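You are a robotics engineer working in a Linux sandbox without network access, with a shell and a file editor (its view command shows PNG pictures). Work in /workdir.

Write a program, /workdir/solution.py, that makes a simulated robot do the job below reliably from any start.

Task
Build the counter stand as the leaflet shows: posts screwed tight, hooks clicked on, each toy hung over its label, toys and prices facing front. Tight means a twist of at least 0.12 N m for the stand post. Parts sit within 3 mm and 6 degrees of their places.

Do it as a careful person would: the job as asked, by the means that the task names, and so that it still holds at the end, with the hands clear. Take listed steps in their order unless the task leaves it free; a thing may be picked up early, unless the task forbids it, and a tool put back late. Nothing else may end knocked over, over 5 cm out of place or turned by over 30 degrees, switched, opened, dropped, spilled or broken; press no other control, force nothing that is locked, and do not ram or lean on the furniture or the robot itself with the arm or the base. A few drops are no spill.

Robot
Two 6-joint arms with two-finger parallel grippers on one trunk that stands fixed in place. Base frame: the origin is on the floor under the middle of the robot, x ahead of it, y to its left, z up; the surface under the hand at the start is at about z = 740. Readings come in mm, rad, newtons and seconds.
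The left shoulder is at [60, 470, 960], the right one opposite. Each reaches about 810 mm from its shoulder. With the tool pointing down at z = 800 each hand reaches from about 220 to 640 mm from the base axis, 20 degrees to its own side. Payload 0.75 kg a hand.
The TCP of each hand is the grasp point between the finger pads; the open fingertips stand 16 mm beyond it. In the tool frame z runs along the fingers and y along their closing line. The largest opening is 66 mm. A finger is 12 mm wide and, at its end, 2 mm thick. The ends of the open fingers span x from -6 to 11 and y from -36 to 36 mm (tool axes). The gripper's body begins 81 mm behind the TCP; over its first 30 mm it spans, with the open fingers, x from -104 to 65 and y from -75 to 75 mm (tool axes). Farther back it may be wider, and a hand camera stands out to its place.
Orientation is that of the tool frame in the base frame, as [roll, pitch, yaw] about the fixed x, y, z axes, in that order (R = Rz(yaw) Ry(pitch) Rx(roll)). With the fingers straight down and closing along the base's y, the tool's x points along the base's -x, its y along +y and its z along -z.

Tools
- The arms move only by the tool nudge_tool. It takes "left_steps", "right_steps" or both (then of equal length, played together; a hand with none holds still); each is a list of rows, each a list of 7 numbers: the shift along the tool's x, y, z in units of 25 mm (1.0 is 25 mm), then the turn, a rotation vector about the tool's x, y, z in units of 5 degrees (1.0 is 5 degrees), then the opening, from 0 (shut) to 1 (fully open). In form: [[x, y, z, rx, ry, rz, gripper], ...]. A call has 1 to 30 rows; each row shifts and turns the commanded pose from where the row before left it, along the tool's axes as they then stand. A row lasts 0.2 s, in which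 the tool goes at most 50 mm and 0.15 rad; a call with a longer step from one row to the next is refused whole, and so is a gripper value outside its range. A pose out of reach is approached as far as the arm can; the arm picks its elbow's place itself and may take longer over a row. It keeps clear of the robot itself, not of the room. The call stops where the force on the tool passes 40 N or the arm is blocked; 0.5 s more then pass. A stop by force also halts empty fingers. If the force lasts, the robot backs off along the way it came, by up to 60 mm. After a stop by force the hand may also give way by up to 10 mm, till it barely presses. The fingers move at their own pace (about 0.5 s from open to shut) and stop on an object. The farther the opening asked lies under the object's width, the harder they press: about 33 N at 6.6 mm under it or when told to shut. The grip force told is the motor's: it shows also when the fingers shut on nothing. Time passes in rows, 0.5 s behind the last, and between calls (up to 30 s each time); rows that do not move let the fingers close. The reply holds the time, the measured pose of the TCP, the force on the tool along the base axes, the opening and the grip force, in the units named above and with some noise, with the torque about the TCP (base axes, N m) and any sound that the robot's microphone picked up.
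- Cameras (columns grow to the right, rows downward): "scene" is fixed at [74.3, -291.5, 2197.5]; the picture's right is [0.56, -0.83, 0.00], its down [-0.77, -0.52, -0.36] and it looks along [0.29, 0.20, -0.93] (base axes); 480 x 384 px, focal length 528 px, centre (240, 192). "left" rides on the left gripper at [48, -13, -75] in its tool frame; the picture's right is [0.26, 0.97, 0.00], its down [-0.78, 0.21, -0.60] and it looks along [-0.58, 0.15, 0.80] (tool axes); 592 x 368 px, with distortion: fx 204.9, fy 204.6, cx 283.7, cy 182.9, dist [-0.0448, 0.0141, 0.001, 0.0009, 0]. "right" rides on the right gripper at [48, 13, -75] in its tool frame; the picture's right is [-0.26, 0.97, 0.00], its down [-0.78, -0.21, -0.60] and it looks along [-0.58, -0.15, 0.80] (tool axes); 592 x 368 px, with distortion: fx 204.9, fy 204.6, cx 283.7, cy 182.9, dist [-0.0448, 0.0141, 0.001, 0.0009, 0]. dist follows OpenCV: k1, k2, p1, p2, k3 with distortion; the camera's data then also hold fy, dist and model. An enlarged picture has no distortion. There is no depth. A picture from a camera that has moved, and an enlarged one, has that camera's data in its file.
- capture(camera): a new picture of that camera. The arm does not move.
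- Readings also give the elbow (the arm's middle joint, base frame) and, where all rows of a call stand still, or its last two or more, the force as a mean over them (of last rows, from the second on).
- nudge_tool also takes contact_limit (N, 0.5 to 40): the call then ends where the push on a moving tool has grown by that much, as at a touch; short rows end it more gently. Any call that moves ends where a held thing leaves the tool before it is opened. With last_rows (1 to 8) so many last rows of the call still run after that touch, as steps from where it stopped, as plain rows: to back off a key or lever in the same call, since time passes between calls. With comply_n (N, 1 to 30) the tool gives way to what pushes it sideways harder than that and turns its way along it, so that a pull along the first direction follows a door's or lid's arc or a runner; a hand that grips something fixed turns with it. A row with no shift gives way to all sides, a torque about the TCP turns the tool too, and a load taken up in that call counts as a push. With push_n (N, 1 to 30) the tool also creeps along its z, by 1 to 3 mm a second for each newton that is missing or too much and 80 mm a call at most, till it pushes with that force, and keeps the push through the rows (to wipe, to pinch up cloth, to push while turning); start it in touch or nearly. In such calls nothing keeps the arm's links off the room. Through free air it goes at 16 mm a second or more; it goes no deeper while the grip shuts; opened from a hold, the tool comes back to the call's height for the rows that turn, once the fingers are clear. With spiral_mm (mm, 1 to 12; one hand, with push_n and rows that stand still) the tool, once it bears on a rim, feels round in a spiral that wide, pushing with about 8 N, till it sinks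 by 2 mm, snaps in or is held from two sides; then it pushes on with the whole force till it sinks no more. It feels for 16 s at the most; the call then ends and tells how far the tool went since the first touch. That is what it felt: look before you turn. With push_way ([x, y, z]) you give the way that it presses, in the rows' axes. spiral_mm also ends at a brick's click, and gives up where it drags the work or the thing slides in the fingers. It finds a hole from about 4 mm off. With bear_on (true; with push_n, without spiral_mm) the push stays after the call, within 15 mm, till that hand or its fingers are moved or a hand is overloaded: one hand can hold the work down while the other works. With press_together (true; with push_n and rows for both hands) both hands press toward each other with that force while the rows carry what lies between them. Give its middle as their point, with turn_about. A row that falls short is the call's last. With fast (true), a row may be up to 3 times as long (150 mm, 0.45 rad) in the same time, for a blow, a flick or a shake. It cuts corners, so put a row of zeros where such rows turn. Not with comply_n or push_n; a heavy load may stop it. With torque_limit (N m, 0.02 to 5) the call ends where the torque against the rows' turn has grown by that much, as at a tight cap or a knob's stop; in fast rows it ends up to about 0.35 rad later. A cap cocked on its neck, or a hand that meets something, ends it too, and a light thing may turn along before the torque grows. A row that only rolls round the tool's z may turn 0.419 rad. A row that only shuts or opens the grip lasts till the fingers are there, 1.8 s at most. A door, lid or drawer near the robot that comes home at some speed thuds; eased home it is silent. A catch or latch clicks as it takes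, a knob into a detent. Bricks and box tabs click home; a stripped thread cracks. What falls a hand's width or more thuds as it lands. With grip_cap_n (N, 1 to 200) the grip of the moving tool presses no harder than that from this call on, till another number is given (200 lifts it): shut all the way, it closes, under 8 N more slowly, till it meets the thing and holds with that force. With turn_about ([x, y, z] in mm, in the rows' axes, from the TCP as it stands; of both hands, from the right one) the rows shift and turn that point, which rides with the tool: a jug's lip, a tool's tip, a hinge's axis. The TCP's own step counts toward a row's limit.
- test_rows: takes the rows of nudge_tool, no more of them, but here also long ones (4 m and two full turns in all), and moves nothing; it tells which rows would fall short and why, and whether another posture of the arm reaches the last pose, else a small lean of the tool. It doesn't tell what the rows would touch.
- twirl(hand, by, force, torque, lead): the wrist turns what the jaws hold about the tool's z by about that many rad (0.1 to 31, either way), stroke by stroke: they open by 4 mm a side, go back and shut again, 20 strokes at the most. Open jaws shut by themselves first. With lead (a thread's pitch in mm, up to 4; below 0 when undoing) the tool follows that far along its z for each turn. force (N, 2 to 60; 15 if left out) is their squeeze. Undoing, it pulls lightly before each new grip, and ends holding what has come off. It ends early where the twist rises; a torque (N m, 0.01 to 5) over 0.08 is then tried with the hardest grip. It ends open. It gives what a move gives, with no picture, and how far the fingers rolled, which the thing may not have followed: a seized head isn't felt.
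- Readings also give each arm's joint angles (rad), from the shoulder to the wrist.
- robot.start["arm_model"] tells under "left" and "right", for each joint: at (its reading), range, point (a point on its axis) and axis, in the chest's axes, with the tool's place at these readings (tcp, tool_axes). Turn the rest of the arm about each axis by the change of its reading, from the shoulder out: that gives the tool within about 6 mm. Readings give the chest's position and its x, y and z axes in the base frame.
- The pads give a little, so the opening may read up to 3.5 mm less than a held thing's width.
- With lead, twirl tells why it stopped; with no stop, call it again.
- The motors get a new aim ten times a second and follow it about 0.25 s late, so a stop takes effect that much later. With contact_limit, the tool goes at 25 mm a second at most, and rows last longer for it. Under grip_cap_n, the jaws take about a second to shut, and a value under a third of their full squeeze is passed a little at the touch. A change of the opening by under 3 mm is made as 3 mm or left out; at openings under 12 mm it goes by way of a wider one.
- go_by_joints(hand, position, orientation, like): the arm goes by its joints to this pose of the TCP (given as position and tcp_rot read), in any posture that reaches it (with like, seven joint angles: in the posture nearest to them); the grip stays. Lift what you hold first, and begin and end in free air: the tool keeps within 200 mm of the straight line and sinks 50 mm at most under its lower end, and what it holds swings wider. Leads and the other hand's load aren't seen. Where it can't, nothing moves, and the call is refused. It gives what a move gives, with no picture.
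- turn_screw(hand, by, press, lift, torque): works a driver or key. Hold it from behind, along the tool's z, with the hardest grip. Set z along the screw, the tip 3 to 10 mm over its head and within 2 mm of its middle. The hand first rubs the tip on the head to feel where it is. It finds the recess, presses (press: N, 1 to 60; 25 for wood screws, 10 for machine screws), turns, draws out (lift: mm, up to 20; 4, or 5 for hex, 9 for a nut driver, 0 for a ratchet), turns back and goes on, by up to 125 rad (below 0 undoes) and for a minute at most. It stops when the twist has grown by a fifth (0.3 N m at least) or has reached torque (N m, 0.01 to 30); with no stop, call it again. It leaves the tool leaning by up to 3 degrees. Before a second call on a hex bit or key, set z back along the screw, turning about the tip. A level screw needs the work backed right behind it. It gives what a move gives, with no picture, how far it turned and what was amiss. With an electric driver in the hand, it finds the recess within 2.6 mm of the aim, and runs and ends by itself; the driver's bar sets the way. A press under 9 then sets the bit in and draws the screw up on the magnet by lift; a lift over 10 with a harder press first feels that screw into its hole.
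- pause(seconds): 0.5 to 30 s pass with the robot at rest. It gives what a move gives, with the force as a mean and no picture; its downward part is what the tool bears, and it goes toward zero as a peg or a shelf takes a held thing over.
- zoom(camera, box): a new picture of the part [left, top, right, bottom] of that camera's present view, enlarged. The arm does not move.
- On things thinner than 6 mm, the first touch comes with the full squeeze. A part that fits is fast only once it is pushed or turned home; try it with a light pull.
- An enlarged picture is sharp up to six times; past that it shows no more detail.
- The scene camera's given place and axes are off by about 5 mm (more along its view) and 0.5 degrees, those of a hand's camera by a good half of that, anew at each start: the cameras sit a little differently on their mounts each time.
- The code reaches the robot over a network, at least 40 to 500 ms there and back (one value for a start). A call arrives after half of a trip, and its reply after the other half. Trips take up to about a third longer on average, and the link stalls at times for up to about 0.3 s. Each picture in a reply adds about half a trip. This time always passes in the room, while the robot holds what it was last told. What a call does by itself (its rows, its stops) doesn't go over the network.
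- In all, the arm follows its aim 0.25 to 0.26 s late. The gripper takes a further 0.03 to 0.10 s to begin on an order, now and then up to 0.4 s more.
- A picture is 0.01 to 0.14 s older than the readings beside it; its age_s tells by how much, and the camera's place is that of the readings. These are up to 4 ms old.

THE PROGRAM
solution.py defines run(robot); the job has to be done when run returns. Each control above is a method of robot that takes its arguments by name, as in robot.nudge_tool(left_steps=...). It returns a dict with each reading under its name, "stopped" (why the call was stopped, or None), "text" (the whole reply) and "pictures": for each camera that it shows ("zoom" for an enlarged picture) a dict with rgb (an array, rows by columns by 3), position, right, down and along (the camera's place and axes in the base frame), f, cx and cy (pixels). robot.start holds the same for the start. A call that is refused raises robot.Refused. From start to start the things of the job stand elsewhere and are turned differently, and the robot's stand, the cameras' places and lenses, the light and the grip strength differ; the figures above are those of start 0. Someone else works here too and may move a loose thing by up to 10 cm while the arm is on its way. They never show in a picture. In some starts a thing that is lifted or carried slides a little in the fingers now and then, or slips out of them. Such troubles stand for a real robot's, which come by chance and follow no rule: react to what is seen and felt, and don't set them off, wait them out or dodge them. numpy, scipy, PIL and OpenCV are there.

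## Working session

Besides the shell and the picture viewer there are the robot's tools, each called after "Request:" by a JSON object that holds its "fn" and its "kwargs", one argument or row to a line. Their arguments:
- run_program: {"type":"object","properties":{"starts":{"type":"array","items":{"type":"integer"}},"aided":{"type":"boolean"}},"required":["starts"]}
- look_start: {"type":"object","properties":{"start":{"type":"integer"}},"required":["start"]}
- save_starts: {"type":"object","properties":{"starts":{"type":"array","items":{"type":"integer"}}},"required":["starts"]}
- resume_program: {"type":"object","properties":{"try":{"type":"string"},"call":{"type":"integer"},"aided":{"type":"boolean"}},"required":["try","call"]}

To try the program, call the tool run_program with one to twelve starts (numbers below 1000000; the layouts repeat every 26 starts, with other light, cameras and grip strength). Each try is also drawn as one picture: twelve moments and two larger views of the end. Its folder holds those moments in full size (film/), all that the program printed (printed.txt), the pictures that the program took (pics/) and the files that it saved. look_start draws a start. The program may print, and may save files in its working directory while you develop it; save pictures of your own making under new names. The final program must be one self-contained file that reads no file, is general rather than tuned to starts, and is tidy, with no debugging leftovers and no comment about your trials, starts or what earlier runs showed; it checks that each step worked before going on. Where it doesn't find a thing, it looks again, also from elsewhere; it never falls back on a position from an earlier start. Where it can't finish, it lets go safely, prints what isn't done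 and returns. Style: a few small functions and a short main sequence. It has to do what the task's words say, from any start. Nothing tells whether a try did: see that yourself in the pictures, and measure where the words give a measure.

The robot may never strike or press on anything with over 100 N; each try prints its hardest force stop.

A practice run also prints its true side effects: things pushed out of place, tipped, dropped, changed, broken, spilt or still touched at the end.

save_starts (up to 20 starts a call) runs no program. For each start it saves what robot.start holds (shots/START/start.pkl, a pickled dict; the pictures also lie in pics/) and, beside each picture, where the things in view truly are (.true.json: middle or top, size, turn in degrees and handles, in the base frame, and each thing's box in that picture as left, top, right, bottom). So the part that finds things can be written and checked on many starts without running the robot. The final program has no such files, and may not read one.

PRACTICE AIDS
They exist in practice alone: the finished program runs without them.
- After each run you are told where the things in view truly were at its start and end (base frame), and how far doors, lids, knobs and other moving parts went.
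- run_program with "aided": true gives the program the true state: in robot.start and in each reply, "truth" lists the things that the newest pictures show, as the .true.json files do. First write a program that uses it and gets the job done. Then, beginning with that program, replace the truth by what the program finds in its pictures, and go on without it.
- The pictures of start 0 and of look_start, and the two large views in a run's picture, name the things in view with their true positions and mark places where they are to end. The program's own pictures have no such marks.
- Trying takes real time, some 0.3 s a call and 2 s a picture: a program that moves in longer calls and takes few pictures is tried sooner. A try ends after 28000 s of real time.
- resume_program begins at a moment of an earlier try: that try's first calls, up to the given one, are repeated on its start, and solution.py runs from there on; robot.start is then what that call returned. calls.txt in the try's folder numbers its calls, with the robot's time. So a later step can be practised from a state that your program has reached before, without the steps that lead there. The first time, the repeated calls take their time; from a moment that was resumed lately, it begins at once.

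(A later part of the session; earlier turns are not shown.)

View /workdir/tmp/m.png

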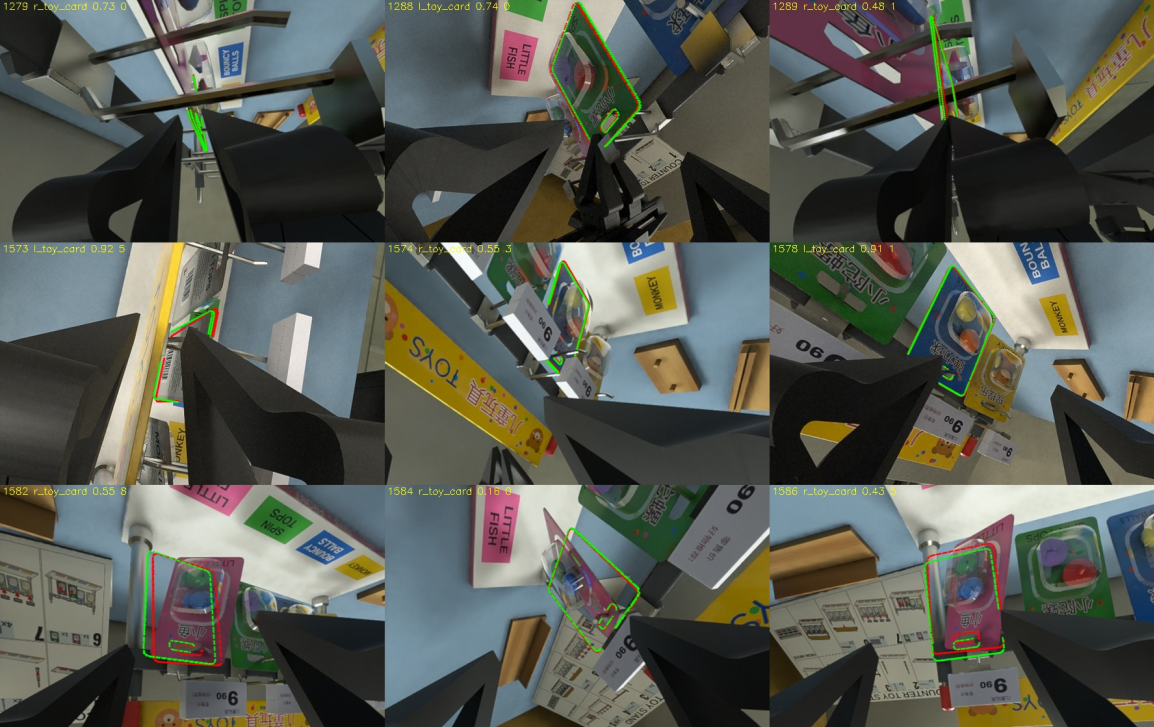

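```bash
cd /workdir; wc -l src/*; cat src/00* src/10* src/20*
```

```text
    31 src/00_head.py
    67 src/10_geometry.py
   156 src/20_shapes.py
   101 src/30_belief.py
   191 src/40_vision.py
    56 src/45_print.py
   383 src/50_arm.py
   132 src/60_world.py
   234 src/65_survey.py
   158 src/70_kinds.py
   392 src/80_handling.py
   103 src/85_fastening.py
   172 src/87_towing.py
   102 src/90_main.py
  2278 total
"""Builds the counter toy stand of the leaflet with two soft arms.

All places (the arms' links, the cameras, the parts) are frames of one Kalman filter, which is fed by fitting the
parts' known outlines to enlarged pictures. Each part is found, picked, handed over if need be, set into its place
and looked at again. Lengths are in mm and angles in rad; a part's front is its -y and its top its +z.
"""
import contextlib
import functools
import itertools
from dataclasses import dataclass

import cv2
import numpy as np
from numpy.lib.stride_tricks import sliding_window_view
from numpy.linalg import inv, norm
from scipy.optimize import linear_sum_assignment
from scipy.spatial import ConvexHull
from scipy.spatial.transform import Rotation

DEG = np.pi / 180
X, Y, Z = np.eye(3)
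TABLE = 740.0
RANDOM = np.random.default_rng(0)


class Mishap(Exception):
    """A step did not go as it should."""


class NoWay(Mishap):
    """A move cannot be planned, so nothing has moved."""
# ------------------------------------------------------------------------------------------------------- geometry

def unit(vector):
    vector = np.asarray(vector, float)
    return vector / (norm(vector, axis=-1, keepdims=True) + 1e-12)


def pose(place=(0, 0, 0), turn=(0, 0, 0)):
    """Rigid transform from a shift and a rotation vector. Like the functions below, it also takes stacks."""
    place, turn = np.broadcast_arrays(place, turn)
    result = np.zeros(place.shape[:-1] + (4, 4))
    result[..., :3, :3] = Rotation.from_rotvec(1.0 * turn.reshape(-1, 3)).as_matrix().reshape(place.shape + (3,))
    result[..., :3, 3], result[..., 3, 3] = place, 1
    return result


def facing(place, z, y):
    """The pose at `place` that has the given z axis, and its y axis as near to `y` as can be."""
    z, x = unit(z), unit(np.cross(y, z))
    top = np.stack(np.broadcast_arrays(x, np.cross(z, x), z, place), -1)
    return np.concatenate([top, 0 * top[..., :1, :] + [0, 0, 0, 1]], -2)


def screw(motion):
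    """The pose that a twist (three shifts, three turns) leads to."""
    half = pose(turn=motion[..., 3:] / 2)
    return half @ pose(motion[..., :3], motion[..., 3:] / 2)


def turn_of(transform):
    return Rotation.from_matrix(transform[..., :3, :3]).as_rotvec()


def twist_of(transform):
    turn = turn_of(transform)
    return np.concatenate([Rotation.from_rotvec(-turn / 2).apply(transform[..., :3, 3]), turn], -1)


def apply(transform, points):
    moved = np.atleast_2d(points) @ transform[..., :3, :3].swapaxes(-1, -2) + transform[..., None, :3, 3]
    return moved[..., 0, :] if np.ndim(points) == 1 else moved


def adjoint(transform):
    """The matrix that takes twists from the transform's inner axes to its outer ones."""
    x, y, z = transform[:3, 3]
    result = np.zeros((6, 6))
    result[:3, :3] = result[3:, 3:] = transform[:3, :3]
    result[:3, 3:] = np.array([[0, -z, y], [z, 0, -x], [-y, x, 0]]) @ transform[:3, :3]
    return result


def line(start, end, step):
    """Poses along the straight line from one pose to another, both included, about `step` mm apart."""
    shift, turn = end[:3, 3] - start[:3, 3], turn_of(inv(start) @ end)
    part = np.linspace(0, 1, 2 + int(max(norm(shift), 330 * norm(turn)) / step))[:, None]
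    return pose(part * shift) @ start @ pose(turn=part * turn)


def compass(count):
    """Level unit vectors all round."""
    return apply(pose(turn=np.arange(count)[:, None] * 2 * np.pi / count * Z), X)


def scatter(shift, turn):
    """Covariance of a twist, from standard deviations in mm and in degrees."""
    return np.diag(np.r_[np.ones(3) * shift, np.ones(3) * turn * DEG] ** 2)
# --------------------------------------------------------------------------------------------------------- shapes

PALE, WARM, ANY = (0.09, 0.58), (0.55, 9), (0.15, 9)


class Shape:
    """Convex solids with printed outlines (`marks`) on them. `clear` solids are in the way but don't show.

    `downs` are those of its directions that may point down while it rests on the table, and `tint` is the range
    in which its colour differs from the table's. In so many `turns` about its z it looks the same, and shifted
    along its x by one of the `repeats` it looks much the same.
    """

    def __init__(self, solids, marks=(), clear=(), downs=(-Z,), tint=PALE, turns=1, repeats=()):
        hulls = [ConvexHull(corners) for corners in [*solids, *clear]]
        edges = [(hull.points[np.delete(corners, k)], hull.equations[[face, other], :3], number < len(solids))
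                 for number, hull in enumerate(hulls) for face, corners in enumerate(hull.simplices)
                 for k, other in enumerate(hull.neighbors[face])
                 if other > face and hull.equations[face, :3] @ hull.equations[other, :3] < 0.9995]
        edges += [(corners[[k - 1, k]], [normal, normal / 2], True)
                  for corners, normal in marks for k in range(len(corners))]
        self.ends, self.normals, self.shows = (np.array(column) for column in zip(*edges))
        self.sharp = (self.normals[:, 0] * self.normals[:, 1]).sum(1) < 0.8
        planes = [np.unique(hull.equations.round(4), axis=0) for hull in hulls]
        self.planes, self.opaque = np.vstack(planes), len(solids)
        self.first = np.cumsum([0] + [len(some) for some in planes[:-1]])
        self.low, self.high = self.ends.min((0, 1)), self.ends.max((0, 1))
        self.middle, self.radius = (self.low + self.high) / 2, norm(self.high - self.low) / 2
        self.turns = pose(turn=np.arange(turns)[:, None] * 2 * np.pi / turns * Z)
        self.repeats = [pose(shift * X) for shift in repeats]
        self.tint, self.rests = tint, inv(facing(self.middle, -np.array(downs), [0.001, 1, 0.001]))
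        self.rests[:, 2, 3] -= apply(self.rests, np.vstack(self.ends))[..., 2].min(1)

    def distance(self, points):
        """Lower bound of each point's distance from the shape, negative inside."""
        return np.maximum.reduceat(self.planes[:, :3] @ points.T + self.planes[:, 3:], self.first).min(0)

    def hides(self, points, eye, grown):
        """Which points the shape, grown by so many mm, hides from the eye."""
        slope = (eye - points) @ self.planes[:, :3].T + 1e-9
        cut = (grown - points @ self.planes[:, :3].T - self.planes[:, 3]) / slope
        enters = np.maximum.reduceat(np.where(slope < 0, cut, 0), self.first, 1).clip(0)
        leaves = np.minimum.reduceat(np.where(slope > 0, cut, 1), self.first, 1).clip(None, 1)
        return (enters < leaves)[:, :self.opaque].any(1)

    def outline(self, eye, count):
        """Points spread evenly over the edges that the eye sees, and the edges' directions there."""
        faces = np.einsum("ijk,ik->ij", self.normals, eye - self.ends[:, 0]) > 0
        start, end = self.ends[self.shows & faces.any(1) & (self.sharp | ~faces.all(1))].swapaxes(0, 1)
        length = norm(unit(start - eye) - unit(end - eye), axis=1) + 1e-9
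        total = np.cumsum(length)
        along = (np.arange(count) + 0.5) / count * total[-1]
        edge = np.searchsorted(total, along)
        points = start[edge] + (end - start)[edge] * ((total[edge] - along) / length[edge])[:, None]
        seen = ~self.hides(points, eye, -0.12)
        return points[seen], unit(end - start)[edge[seen]]

    def mismatch(self, one, other):
        """The angle between two poses, leaving out turns that make no difference."""
        return norm(turn_of(inv(one @ self.turns) @ other), axis=1).min()

    def balls(self, step):
        """Small balls (x, y, z, radius) that stand for the shape when it is carried past other things."""
        edges = [np.linspace(start, end, 2 + int(2 * norm(end - start) / step)) for start, end in self.ends]
        grid = box(*(np.linspace(low, high, 3 + 2 * int((high - low) / step / 5))
                     for low, high in zip(self.low, self.high)))
        points = np.vstack([*edges, grid[self.distance(grid) < 0]])
        kept = np.unique((points / step).round(), axis=0, return_index=True)[1]
        return np.c_[points[kept], np.full(len(kept), step / 3)]


def box(xs, ys, zs):
    return np.array(list(itertools.product(xs, ys, zs)), float)


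def both(value):
    return -value, value


def lathe(profile, x=0.0, y=0.0, sides=20):
    angles = np.arange(sides) * 2 * np.pi / sides
    return np.array([(x + r * np.cos(angle), y + r * np.sin(angle), z) for r, z in profile for angle in angles])


def prism(outline, axis, *levels):
    return np.vstack([np.insert(np.array(outline, float), axis, level, 1) for level in levels])


def rod(start, end, radius):
    way = np.subtract(end, start)
    return apply(facing(start, way, X), lathe([(radius, 0), (radius, norm(way))], sides=12))


def oblong(us, vs, radius=0.0):
    """Outline of a rectangle, with rounded corners if a radius is given."""
    centres = box(np.subtract(us, both(radius)), np.subtract(vs, both(radius)), [0])[[3, 1, 0, 2], :2]
    return [centre + radius * np.array([np.cos(angle), np.sin(angle)]) for k, centre in enumerate(centres)
            for angle in (k + np.linspace(0, 1, 4 if radius else 1)) * np.pi / 2]


SLOTS = (-127.5, -42.5, 42.5, 127.5)
STUDS = both(172.0)
BASE = Shape([box(both(192), both(68), (0, 12)), *(lathe([(4, 11), (4, 24), (3, 25)], x, 42) for x in STUDS)],
             [(prism(oblong((x - 33, x + 33), (-60, -24)), 2, 12), Z) for x in SLOTS], tint=ANY, repeats=both(85))
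POST = Shape([lathe([(14, 0), (14, 15.5), (10, 19)]), lathe([(10, 19), (10, 142)]),
              lathe([(6, 142), (6, 211), (3, 220)])], downs=[-Z, (1, 0, 0.03)], turns=18)
BAR = Shape([box(both(180), (-13.5, -10), (0, 22)), *(lathe([(10, 0), (10, 50)], x) for x in STUDS),
             *(prism([(x + s * 13.5, 22), (x + s * 16, 25), (x + s * 18, 25), (x + s * 19, 22)], 1, -13.5, -10)
               for x in SLOTS for s in both(1))],
            [*((lathe([(6.3, z)], x), way) for x in STUDS for z, way in ((0, -Z), (50, Z))),
             *((prism(oblong((x - 10.5, x + 10.5), (2, 18)), 1, -13.5), -Y) for x in SLOTS)], downs=[-Z, -Y, Y])
HEADER = Shape([box(both(162), both(2), (0, 60)), *(lathe([(10, 0), (10, 29), (7, 32)], x) for x in STUDS)],
               downs=[-Z, (0, 1, 0.1)], tint=WARM, turns=2)
HOOK = Shape([prism([(-5.3, 3), (-2.3, 3), (-2.3, -17), (-4.7, -20), (-5.3, -20)], 0, -12, 12),
              prism([(5.3, 3), (2.3, 3), (2.3, -12), (4.7, -15), (5.3, -15)], 0, -12, 12),
              box(both(12), both(5.3), (0, 3)),
              rod((0, -5.3, -15.7), (0, -67.3, -15.7), 1.5), rod((0, -67.3, -15.7), (0, -76.3, -10.7), 1.5),
              rod((0, -4.3, -0.8), (0, -14.3, 11.8), 1.5), rod((0, -14.3, 11.8), (0, -80, 11.8), 1.5),
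              prism([(-8, 9), (8, 9), (8, 24), (6, 28), (-6, 28), (-8, 24)], 1, -82.7, -80)],
             downs=[(0, -0.04, -1), (-1, -0.05, 0), (1, -0.05, 0), (0, 0.22, 1)])
CARD = Shape([prism(oblong(both(36), both(56), 5), 1, -0.8, 0.8)],
             [(prism(oblong(both(13), (38, 47), 3.4), 1, 0.8 * side), side * Y) for side in both(1)],
             [prism(oblong(both(23), (-42, 16), 9), 1, -21.2, -0.8)], [-Y, Y, -Z, (1.7, -1, 0), (-1.7, -1, 0)], ANY)
PRICE = Shape([box(both(26), both(5.5), (0, 26))], downs=[-Z, Y])
POST_RACK = Shape([box(both(65), both(30), (0, 14)), *(lathe([(4, 13), (4, 26)], x) for x in both(38))],
                  tint=WARM, turns=2)
HOOK_RACK = Shape([box(both(92), both(37), (0, 8)), box(both(92), (20.3, 23.8), (7, 41.5))], tint=WARM)
CARD_RACK = Shape([box(both(86), both(49), (0, 10)),
                   *(box(both(86), (y + 1.3 * side, y + 7 * side), (9, 20)) for y in both(32) for side in both(1))],
                  tint=WARM, turns=2)
RACKS = POST_RACK, HOOK_RACK, CARD_RACK
STOWED = {(POST_RACK, POST): pose(box(both(38), [0], [14])),
          (HOOK_RACK, HOOK): pose(box((-69, -23, 23, 69), [22], [41.5]), 3 * DEG * X)}
EASEL = pose(2 * Z, -31 * DEG * X)
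LEAFLET = Shape([prism([(0, 2), (200, 2), (155, 260)], 0, -211, 211)],
                [(apply(EASEL, prism(oblong((x, x + 80.8), zs), 1, 0)), -EASEL[:3, 1])
                 for x in (-202, -40.4, 121.2) for zs in ((7, 138), (138, 269))], tint=ANY)

FINGER_SECTIONS = [(15, (-1, 8.5), (-0.5, 1.4)), (-28, (-16, 18), (3, 19.3)), (-47, (-33, 25), (3.6, 23)),
                   (-80, (-25, 17), (4, 23))]
FINGERS = [Shape([np.vstack([box(xs, side * np.array(ys), [z]) for z, xs, ys in pair])
                  for pair in itertools.pairwise(FINGER_SECTIONS)]) for side in both(1)]
FINGERTIPS = Shape([np.vstack([box(xs, side * (33 + np.array(ys)), [z]) for z, xs, ys in FINGER_SECTIONS[:2]])
                    for side in both(1)])
KNUCKLES = Shape([box((-33, 25), (36 * side, 56 * side), (-80, -28)) for side in both(1)])
PALM = Shape([box((-32, 22), both(75), (-105, -78)), box((20, 65), both(27), (-115, -71)),
              box((-104, -30), both(25), (-135, -92)), box((-40, 22), both(27), (-215, -100))])
FOREARM = Shape([box(both(25), both(32), (-320, 15))])
UPPER_ARM = Shape([box(both(25), both(35), (-20, 320)), box((0, 85), both(35), (275, 325))])
TRUNK = [Shape([box((-500, 183), both(620), (760, 836))]), Shape([box((-245, -165), both(45), (830, 1700))]),
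         *(Shape([box((-60, 140), (y - 85, y + 85), (830, 990))]) for y in both(470))]
UNEXPLORED = Shape([], clear=[box((180, 1000), both(900), (600, TABLE))])
BRINK = Shape([], clear=[box(both(2000), (-30, 2000), (600, 1000))])
TABLE_TOP = Shape([box((-500, 1500), both(1500), (600, TABLE))])
WALLS = [Shape([box((915, 1500), both(1500), (600, 1800))]), Shape([box((100, 1500), (-1500, -630), (600, 1800))])]
FURNITURE = [(shape, np.eye(4)) for shape in (TABLE_TOP, *TRUNK, *WALLS)]
```

```bash
cd /workdir; cat src/50*
```

```text
# ------------------------------------------------------------------------------------------------------- the arms

AXES = [2, 1, 1, 2, 1, 2]
LINKS = pose([(0, 0, 0), (0, 0, 0), (59.55, 0, 300), (0, 0, 300), (0, 0, 0), (0, 0, 0), (0, 0, 199.7)])
SPINS = np.pad(np.cross(np.eye(3), np.eye(3)[AXES, None]), [(0, 0), (0, 1), (0, 1)])
LOWEST, HIGHEST = np.array([-2.4, -1.5, 0.55, -3.0, 0.22, -3.0]), np.array([2.4, 1.2, 2.85, 3.0, 2.15, 3.0])
SWAY = np.array([600, 600, 450, 200, 250, 150])
STIFFNESS = np.array([43, 265, 227, 78, 37, 10.4]) * 1000
WEIGHTS = [(1, 7.8, (20, 0, 200)), (2, 4.9, (0, 0, 100)), (3, 3.9, (0, 0, -50)), (5, 6.9, (-9, 0, 91))]
SHOULDERS = box([60], (470, -470), [960])
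CAMERA_PLACES = {"left": (48.2, -13.0, -74.8), "right": (48.05, 12.55, -75.4)}
WOBBLE = scatter(0.45, 0.08)
WIDEST = 66.0


def bends(joints):
    joints = joints[..., None, None]
    return np.eye(4) + np.sin(joints) * SPINS + (1 - np.cos(joints)) * (SPINS @ SPINS)


def chain(links, joints):
    """The poses of the six links and of the tool."""
    turns, poses = bends(joints), [np.eye(4)]
    for k in range(6):
        poses.append(poses[-1] @ links[k] @ turns[..., k, :, :])
    return poses[1:] + [poses[-1] @ links[6]]


def joints_for(tool):
    """Joint angles of an ideal arm, elbow up and wrist bent forward, for a tool pose given from its shoulder."""
    x, y, z = np.moveaxis(tool[..., :3, 3] - LINKS[6, 2, 3] * tool[..., :3, 2], -1, 0)
    upper, fore, crook = norm(LINKS[2, :3, 3]), LINKS[3, 2, 3], np.arctan2(LINKS[2, 0, 3], LINKS[2, 2, 3])
    elbow = np.arccos(np.clip((x * x + y * y + z * z - upper ** 2 - fore ** 2) / (2 * upper * fore), -1, 1))
    lean = np.arctan2(np.hypot(x, y), z) - np.arctan2(fore * np.sin(elbow), upper + fore * np.cos(elbow))
    joints = np.stack([np.arctan2(y, x), lean - crook, elbow + crook, 0 * x, 0 * x, 0 * x], -1)
    rest = chain(LINKS, joints)[2][..., :3, :3].swapaxes(-1, -2) @ tool[..., :3, :3]
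    joints[..., 3] = np.arctan2(rest[..., 1, 2], rest[..., 0, 2])
    joints[..., 4] = np.arccos(rest[..., 2, 2].clip(-1, 1))
    joints[..., 5] = np.arctan2(rest[..., 2, 1], -rest[..., 2, 0])
    return joints


def levers(links, point):
    """The joints' torques for a unit force at a point and for a unit torque."""
    axes = np.stack([link[..., :3, axis] for link, axis in zip(links, AXES)], -2)
    return np.cross(axes, point[..., None, :] - np.stack([link[..., :3, 3] for link in links[:6]], -2)), axes


def leeway(joints):
    """How far, in rad, the joints are from their ends, and the wrist from coming over the shoulder."""
    lean, elbow = joints[..., 1], joints[..., 2]
    ahead = 0.2 * np.cos(lean) + np.sin(lean) + np.sin(lean + elbow) - 0.27
    return np.minimum(np.minimum(joints - LOWEST, HIGHEST - joints).min(-1), ahead)


def finger_balls():
    depths, *sides = np.array([(-z, *xs, *ys) for z, xs, ys in FINGER_SECTIONS]).T
    balls, z = [], 14.0
    while z > -75:
        left, right, inner, outer = (np.interp(-z, depths, side) for side in sides)
        r = (outer - inner) / 2
        balls += [(x, inner + r, z, r)
                  for x in np.linspace(left + 0.7 * r, right - 0.7 * r, 2 + int((right - left) / (2 * r + 3)))]
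        z -= r + 2
    return np.vstack([balls, np.multiply(balls, [1, -1, 1, 1])])


FINGER_BALLS = finger_balls()
PALM_BALLS = np.array([*((x, y, -92, 19) for x in (-18, 8) for y in range(-63, 64, 21)),
                       *((x, y, z, 20) for x, z in [(51, -85), (45, -105), (-90, -106), (-90, -122), (-60, -108)]
                         for y in both(13)), *((-8, 0, z, 40) for z in (-125, -160, -200))], float)


def hand_balls(width):
    fingers = FINGER_BALLS + np.sign(FINGER_BALLS) * [0, 0.5, 0, 0] * np.asarray(width)[..., None, None]
    return np.concatenate([fingers, 0 * fingers[..., :1, :] + PALM_BALLS], -2)


def hand_shapes(tool, width):
    return [(PALM, tool)] + [(finger, tool @ pose(y * Y)) for finger, y in zip(FINGERS, both(width / 2))]


def moved(transform, balls):
    centres = apply(transform, balls[..., :3])
    return np.concatenate([centres, 0 * centres[..., :1] + balls[..., 3:]], -1)


def clearance(balls, obstacles, enough=30.0):
    """For each set of balls, its least distance from the obstacles (shape, pose), but no more than `enough`."""
    flat = balls.reshape(-1, 4)
    gaps, columns = np.full(len(flat), enough), flat.T.copy()
    reach = columns[3] + enough
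    for shape, placed in obstacles:
        axes = placed[:3, :3]
        middle, half = axes @ shape.middle + placed[:3, 3], abs(axes) @ (shape.high - shape.middle)
        near = np.flatnonzero(abs(columns[2] - middle[2]) < reach + half[2])
        for k in (1, 0):
            near = near[abs(columns[k, near] - middle[k]) < reach[near] + half[k]]
        if len(near):
            found = shape.distance((flat[near, :3] - placed[:3, 3]) @ axes) - flat[near, 3]
            gaps[near] = np.minimum(gaps[near], found)
    return gaps.reshape(balls.shape[:-1]).min(-1)


def straighten(path, clear_part):
    """Cuts those corners of a path that can be cut."""
    for _ in range(2):
        rest, path = np.vstack([np.linspace(a, b, 4)[:-1] for a, b in itertools.pairwise(path)]), [path[-1]]
        while len(rest):
            first = next((k for k, joints in enumerate(rest[:-1]) if clear_part(path[-1], joints) == 1), len(rest) - 1)
            path, rest = [*path, rest[first]], rest[:first]


class Camera(Frame):
    def __init__(self, belief, name, data, arm=None):
        self.name, self.arm, self.told = name, arm, camera_pose(data)
        self.focal, self.centre = data["f"], np.array([data["cx"], data["cy"]])
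        self.size = np.array(data["rgb"].shape[1::-1])
        if arm:
            self.told = pose(CAMERA_PLACES[name], turn_of(inv(arm.tool.pose) @ self.told))
        super().__init__(belief, arm and arm.tool, self.told, scatter(2.5, 0.3) if arm else scatter((5, 5, 10), 0.5))

    def covers(self, point):
        x, y, z = apply(inv(self.pose), point)
        return (np.abs([x, y]) * self.focal < 0.65 * self.size * z).all()


class Arm:
    """An arm whose true geometry is learnt from pictures, and whose sag and stiction are learnt as it moves."""
    strength = 0.0

    def __init__(self, world, side):
        self.world, self.side, self.sign = world, side, 1 if side == "left" else -1
        self.shoulder = pose(SHOULDERS[int(side == "right")])
        self.links = [Frame(world.belief, None, self.shoulder, scatter(7, (0.4, 0.4, 1)))]
        for link, axis, offset in zip(LINKS[1:], AXES[1:], (0.7, 0.7, 3, 3, 3)):
            cov = scatter(1, 0.2 + offset * np.eye(3)[axis])
            self.links.append(Frame(world.belief, self.links[-1], link, cov))
        self.tool = Frame(world.belief, self.links[-1], LINKS[6], WOBBLE)
        self.tips = Body(world.belief, "fingertips", FINGERTIPS)
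        self.tips.put(self.tool, np.eye(4), scatter(0.1, 0.2))
        self.read(world.robot.start)
        self.camera = Camera(world.belief, side, world.robot.start["pictures"][side], self)
        self.aim, self.astray, self.goal = self.reading, True, self.joints
        self.opening, self.held = WIDEST, None
        self.give = np.array([[0, -1.5, -1, 0, 0, 0], [0, -2.4, -2.7, -13, -7, 0], [4.5, 11, 6.7, 2, 2, 5]]).T / 1000
        self.give_cov = np.eye(3) * (abs(self.give[:, None]) / 4 + [0.002, 0, 0]) ** 2

    def read(self, reply):
        turn = Rotation.from_euler("xyz", reply[self.side + "_tcp_rot"]).as_rotvec()
        self.reading, self.width = pose(reply[self.side + "_position"], turn), reply[self.side + "_width"]
        self.moment, self.squeeze = reply[self.side + "_moment"], reply[self.side + "_gripper_force"]
        self.force, self.strength = np.array(reply[self.side + "_wrist_force"]), max(self.strength, self.squeeze)
        self.bend_to(self.reading)

    def bend_to(self, reading):
        self.joints = joints_for(inv(self.shoulder) @ reading)
        for link, bend in zip(self.links, bends(self.joints)):
            link.joint = bend

    @property
    def other(self):
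        return next(arm for arm in self.world.arms if arm is not self)

    @property
    def carried(self):
        """The held part, and any that clings to it."""
        return [part for part in self.world.parts if part.parent is self.tool]

    def has_hold(self, width):
        """Whether the shut fingers have something so wide between them. On nothing they squeeze less hard."""
        return self.width > 0.9 * width - 2 and self.squeeze > 0.84 * self.strength

    def release(self):
        """Notes that the hand is empty. What it still seemed to carry will have to be looked for."""
        for part in self.carried:
            part.hang_on(None)
            part.known = False
        self.held = None

    def poses(self, joints):
        return chain([frame.local for frame in (*self.links, self.tool)], joints)

    def solve(self, tool):
        """Joint angles for true tool poses; those out of reach come out with no leeway."""
        back = inv(self.links[0].local)
        joints = ideal = joints_for(back @ tool)
        for _ in range(3):
            joints = (joints + ideal - joints_for(back @ self.poses(joints)[6]) + np.pi) % (2 * np.pi) - np.pi
        return np.where(leeway(ideal)[..., None] > -0.12, joints, ideal)

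    def shapes(self, joints=None, width=None):
        links = self.poses(self.joints if joints is None else joints)
        hand = hand_shapes(links[6], self.width if width is None else width)
        return [(UPPER_ARM, links[1]), (FOREARM, links[3])] + hand

    def obstacles(self):
        return self.world.obstacles(*self.carried) + self.other.shapes()

    def room(self, joints, obstacles, width=None, load=None):
        """How far the arm, and the balls of a load in its tool, stay from the obstacles and from the arm itself."""
        links = self.poses(joints)
        hand = moved(links[6], hand_balls(self.width if width is None else width))
        if load is not None:
            hand = np.concatenate([moved(links[6], load), hand], -2)
        fore = moved(links[3], np.array([(0, 0, z, 40) for z in range(-300, 0, 50)]))
        inside = (hand[..., :-3, :3] - links[3][..., None, :3, 3]) @ links[3][..., :3, :3] - FOREARM.middle
        own = (abs(inside) - FOREARM.high + FOREARM.middle).max(-1) - hand[..., :-3, 3] + 20
        return np.minimum(clearance(np.concatenate([hand, fore], -2), obstacles), own.min(-1))

    def effort(self, steps, obstacles, widths, least=0.8):
        """How awkward it is for the tool to pass through these poses in turn; infinite where it cannot."""
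        joints = self.solve(np.array(steps))
        ease, swing = leeway(joints).min(0), abs(np.diff(joints, axis=0)).max((0, -1))
        able, gaps = (ease > 0) & (swing < 0.9), np.zeros(ease.shape)
        if able.any():
            gaps[able] = self.room(joints[:, able], obstacles, np.broadcast_to(widths, able.shape)[able]).min(0)
        costs = 3 * np.exp(-ease.clip(0) / 0.2) + swing + 4 * np.exp((least - gaps.clip(least)) / 3)
        return np.where(able & (gaps > least), costs, np.inf)

    def load(self):
        return np.vstack([moved(part.local, part.kind.balls) for part in self.carried]) if self.held else None

    def give_terms(self, joints, ways):
        links = chain(LINKS, joints)
        gravity = sum(-weight * levers(links, apply(links[k], point))[0][..., 2] * (np.arange(6) <= k)
                      for k, weight, point in WEIGHTS) / 1000
        return np.stack(np.broadcast_arrays(1.0, gravity, ways), -1)

    def command(self, joints, ways=0.0):
        """What the motors have to be told for joints that move these ways to get to these angles."""
        return joints + (self.give * self.give_terms(joints, ways)).sum(-1)

    def aim_for(self, commands):
        return self.shoulder @ chain(LINKS, commands)[6]

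    def play(self, commands):
        aims = [self.aim]
        for aim in self.aim_for(commands):
            aims.extend(line(aims[-1], aim, 49)[1:])
        steps = inv(aims[:-1]) @ np.array(aims[1:])
        rows = np.c_[steps[:, :3, 3] / 25, turn_of(steps) / (5 * DEG), np.full(len(steps), self.opening / WIDEST)]
        for some in np.array_split(rows, 1 + (len(rows) - 1) // 30):
            self.send(some.tolist())
        self.aim = aims[-1]

    def send(self, rows):
        reply = self.world.call("nudge_tool", **{self.side + "_steps": rows})
        if reply["stopped"] or "out of reach" in reply["text"]:
            self.halt(reply["stopped"] or f"the {self.side} arm fell short")

    def halt(self, reason):
        self.aim, self.astray, self.goal = self.reading, True, self.joints
        raise Mishap(reason)

    def grip(self, opening):
        self.opening = float(np.clip(opening, 0, WIDEST))
        self.send([[0.0] * 6 + [self.opening / WIDEST]])

    def open_to(self, opening):
        if abs(opening - self.opening) > 1:
            self.grip(opening)

    def follow(self, path, pace=40.0, free=True, push=0.0):
        """Goes along a path of joint angles at `pace` mm a row. `push` is added to the motors' aims on the way."""
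        path = np.vstack([np.linspace(a, b, 16) for a, b in itertools.pairwise(path)])
        tools = chain(LINKS, path)[6]
        steps = twist_of(inv(tools[:-1]) @ tools[1:])
        lengths = np.max([norm(steps[:, :3], axis=1), 330 * norm(steps[:, 3:], axis=1),
                          200 * abs(np.diff(path, axis=0)).max(1)], 0) + 1e-6
        gone = np.cumsum(lengths) - lengths / 2
        rows = np.r_[0, np.cumsum(lengths / np.minimum(pace, 10 + np.minimum(gone, gone[-1] - gone)))]
        times = np.linspace(0, rows[-1], 2 + int(rows[-1]))
        joints = np.array([np.interp(times, rows, column) for column in path.T]).T
        ways = np.tanh(np.diff(joints, axis=0) / 0.0003)
        commands = self.command(np.vstack([joints, joints[[-1] * 3]]), np.vstack([ways[0], ways, ways[[-1, -1]], 0 * ways[0]]))
        commands[1:-1] += push
        self.play(commands)
        if abs(self.joints - joints[-1])[:3].max() > 0.15:
            self.halt(f"the {self.side} arm is not where it was sent")
        self.goal = joints[-1]
        self.arrive(norm(joints[-1] - joints[0]), ways[-1], free)

    def arrive(self, distance, ways, free):
        """Forgets what held only for the last posture, and learns from where the joints came to rest."""
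        kept = np.exp(-distance / 0.8)
        self.tool.local = LINKS[6] @ screw(kept * twist_of(inv(LINKS[6]) @ self.tool.local))
        self.tool.fade(kept)
        self.tool.loosen((1 - kept ** 2) * WOBBLE)
        self.give_cov[:, 0, 0] += (1 - kept ** 2) * 0.0015 ** 2 + 0.0004 ** 2
        if free and norm(self.force) < 9:
            terms = self.give_terms(self.goal, ways)
            shared = (self.give_cov @ terms[..., None])[..., 0]
            gain = shared * (abs(ways) > 0.8)[:, None] / ((shared * terms).sum(1) + 0.0025 ** 2)[:, None]
            self.give += gain * (self.goal - self.joints).clip(-0.02, 0.02)[:, None]
            self.give_cov -= gain[..., None] * shared[:, None]

    def glide(self, tool, pace=12.0, free=True):
        """Moves the tool along a straight line."""
        path = self.solve(line(self.tool.pose, tool, 10))
        if leeway(path).min() < -0.03 or abs(np.diff(path, axis=0)).max() > 0.5:
            raise NoWay(f"the {self.side} arm cannot follow a straight line here")
        self.follow(path, pace, free)

    def press(self, force, point, wiggle):
        """Pushes for a moment with a force (N) at a point, circling by so many mm round the line of the push."""
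        links = self.poses(self.goal)
        circle = self.solve(pose(wiggle * apply(facing(0 * Z, force, (1, 2, 3)), compass(6))) @ links[6])
        self.follow(np.vstack([self.goal, circle, self.goal]), 2, False, levers(links, point)[0] @ force / STIFFNESS)

    def settle(self, tool, point=(0, 0, 0), within=1.2):
        """Brings the tool, in free air, to a pose near by, until the given point of it is there."""
        for _ in range(5):
            miss = inv(tool) @ self.tool.pose
            if norm(apply(miss, point) - point, axis=-1).max() < within and norm(turn_of(miss)) < within / 120:
                return
            self.glide(tool)
            within *= 1.1
        if norm((self.tool.pose - tool)[:3, 3]) > 9:
            raise Mishap(f"the {self.side} hand is held up")

    def detour(self, joints, spread):
        """A random posture near the given one, mostly with the hand higher up and drawn back."""
        if RANDOM.random() < spread / 3:
            return (joints + RANDOM.normal((0, -0.2, 0, 0, 0, 0), 170 / SWAY)).clip(LOWEST + 0.05, HIGHEST - 0.05)
        tool = self.poses(joints)[6] @ pose(RANDOM.uniform(-50, 0) * Z, RANDOM.normal(0, 0.2 * spread, 3))
        return self.solve(pose(RANDOM.normal((-20, 0, 70 - 30 * spread), 10 + 70 * spread)) @ tool)

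    def route(self, goal):
        """A clear path of joint angles to the goal. Trees of paths grow from both ends till they meet."""
        ends, load, groups = np.array([self.joints, goal]), self.load(), {}
        for obstacle in self.obstacles():
            groups.setdefault(self.room(ends, [obstacle], load=load).min() < 0, []).append(obstacle)
        tools, end_gaps = self.poses(ends)[6], np.array([self.room(ends, group, load=load) for group in groups.values()])

        def clear_part(start, end):
            joints = np.linspace(start, end, int(norm((end - start) * SWAY) / 18) + 3)[1:]
            away = norm(self.poses(joints)[6][:, None, :3, 3] - tools[:, :3, 3], axis=2)
            clear = leeway(joints) > min(leeway(ends).min(), 0) - 0.05
            for group, gaps in zip(groups.values(), end_gaps):
                needed = np.minimum(np.minimum(gaps - 1, 0.7 * gaps) + 0.2 * (away - 30).clip(0), 25).min(1)
                clear &= self.room(joints, group, load=load) > np.minimum(needed, caution * needed)
            return 1 if clear.all() else 0.8 * clear.argmin() / len(clear)

        trees = [ends[:1]], [ends[1:]]
        for k in range(700 if end_gaps[:, 1].min() > -3 else 0):
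            near, far, caution = trees[k % 2], trees[1 - k % 2], np.interp(k, (100, 600), (1, 0.4))
            target = self.detour(near[RANDOM.integers(len(near))][-1], min(k / 30, 1)) if k else ends[0]
            if k and leeway(target) < 0:
                continue
            for tree in (near, far):
                path = tree[norm(([path[-1] for path in tree] - target) * SWAY, axis=1).argmin()]
                part = clear_part(path[-1], target)
                target = path[-1] + part * (target - path[-1])
                tree.append(np.vstack([path, target]))
            if part == 1:
                return straighten(np.vstack([trees[0][-1][:-1], trees[1][-1][::-1]]), clear_part)
        raise NoWay(f"no clear way for the {self.side} arm")

    def park(self):
        goal = self.solve(facing((40, 250 * self.sign, 1120), -Z, self.sign * X))
        if abs(goal - self.joints).max() > 0.1:
            self.travel(goal)

    def duck(self, eye, spots):
        """If the arm hides many of the spots from the eye, takes it to a place over the trunk where it hides few."""
        if hidden(spots, eye, self.shapes()).mean() > 0.05:
            postures = RANDOM.uniform(LOWEST + 0.05, HIGHEST - 0.05, (3000, 6)) * [1, 1, 1, 0, 1, 0]
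            x, y = self.poses(postures)[6][:, :2, 3].T
            postures = postures[(abs(x) < 200) & (abs(y) < 600) & (leeway(postures) > 0.04)]
            self.travel(min([self.joints, *postures[self.room(postures, self.obstacles()) > 29]],
                            key=lambda joints: hidden(spots, eye, self.shapes(joints)).sum()))

    def travel(self, goal):
        """Goes through free air to the given joint angles."""
        if self.astray:
            command = self.command(self.joints)
            self.aim, self.astray = self.aim_for(command), False
            like = np.insert(command * np.where(np.equal(AXES, 2), -self.sign, 1), 2, 0)
            self.world.call("go_by_joints", hand=self.side, position=self.aim[:3, 3].tolist(), like=like.tolist(),
                            orientation=Rotation.from_matrix(self.aim[:3, :3]).as_euler("xyz").tolist())
        self.follow(self.route(goal))
```

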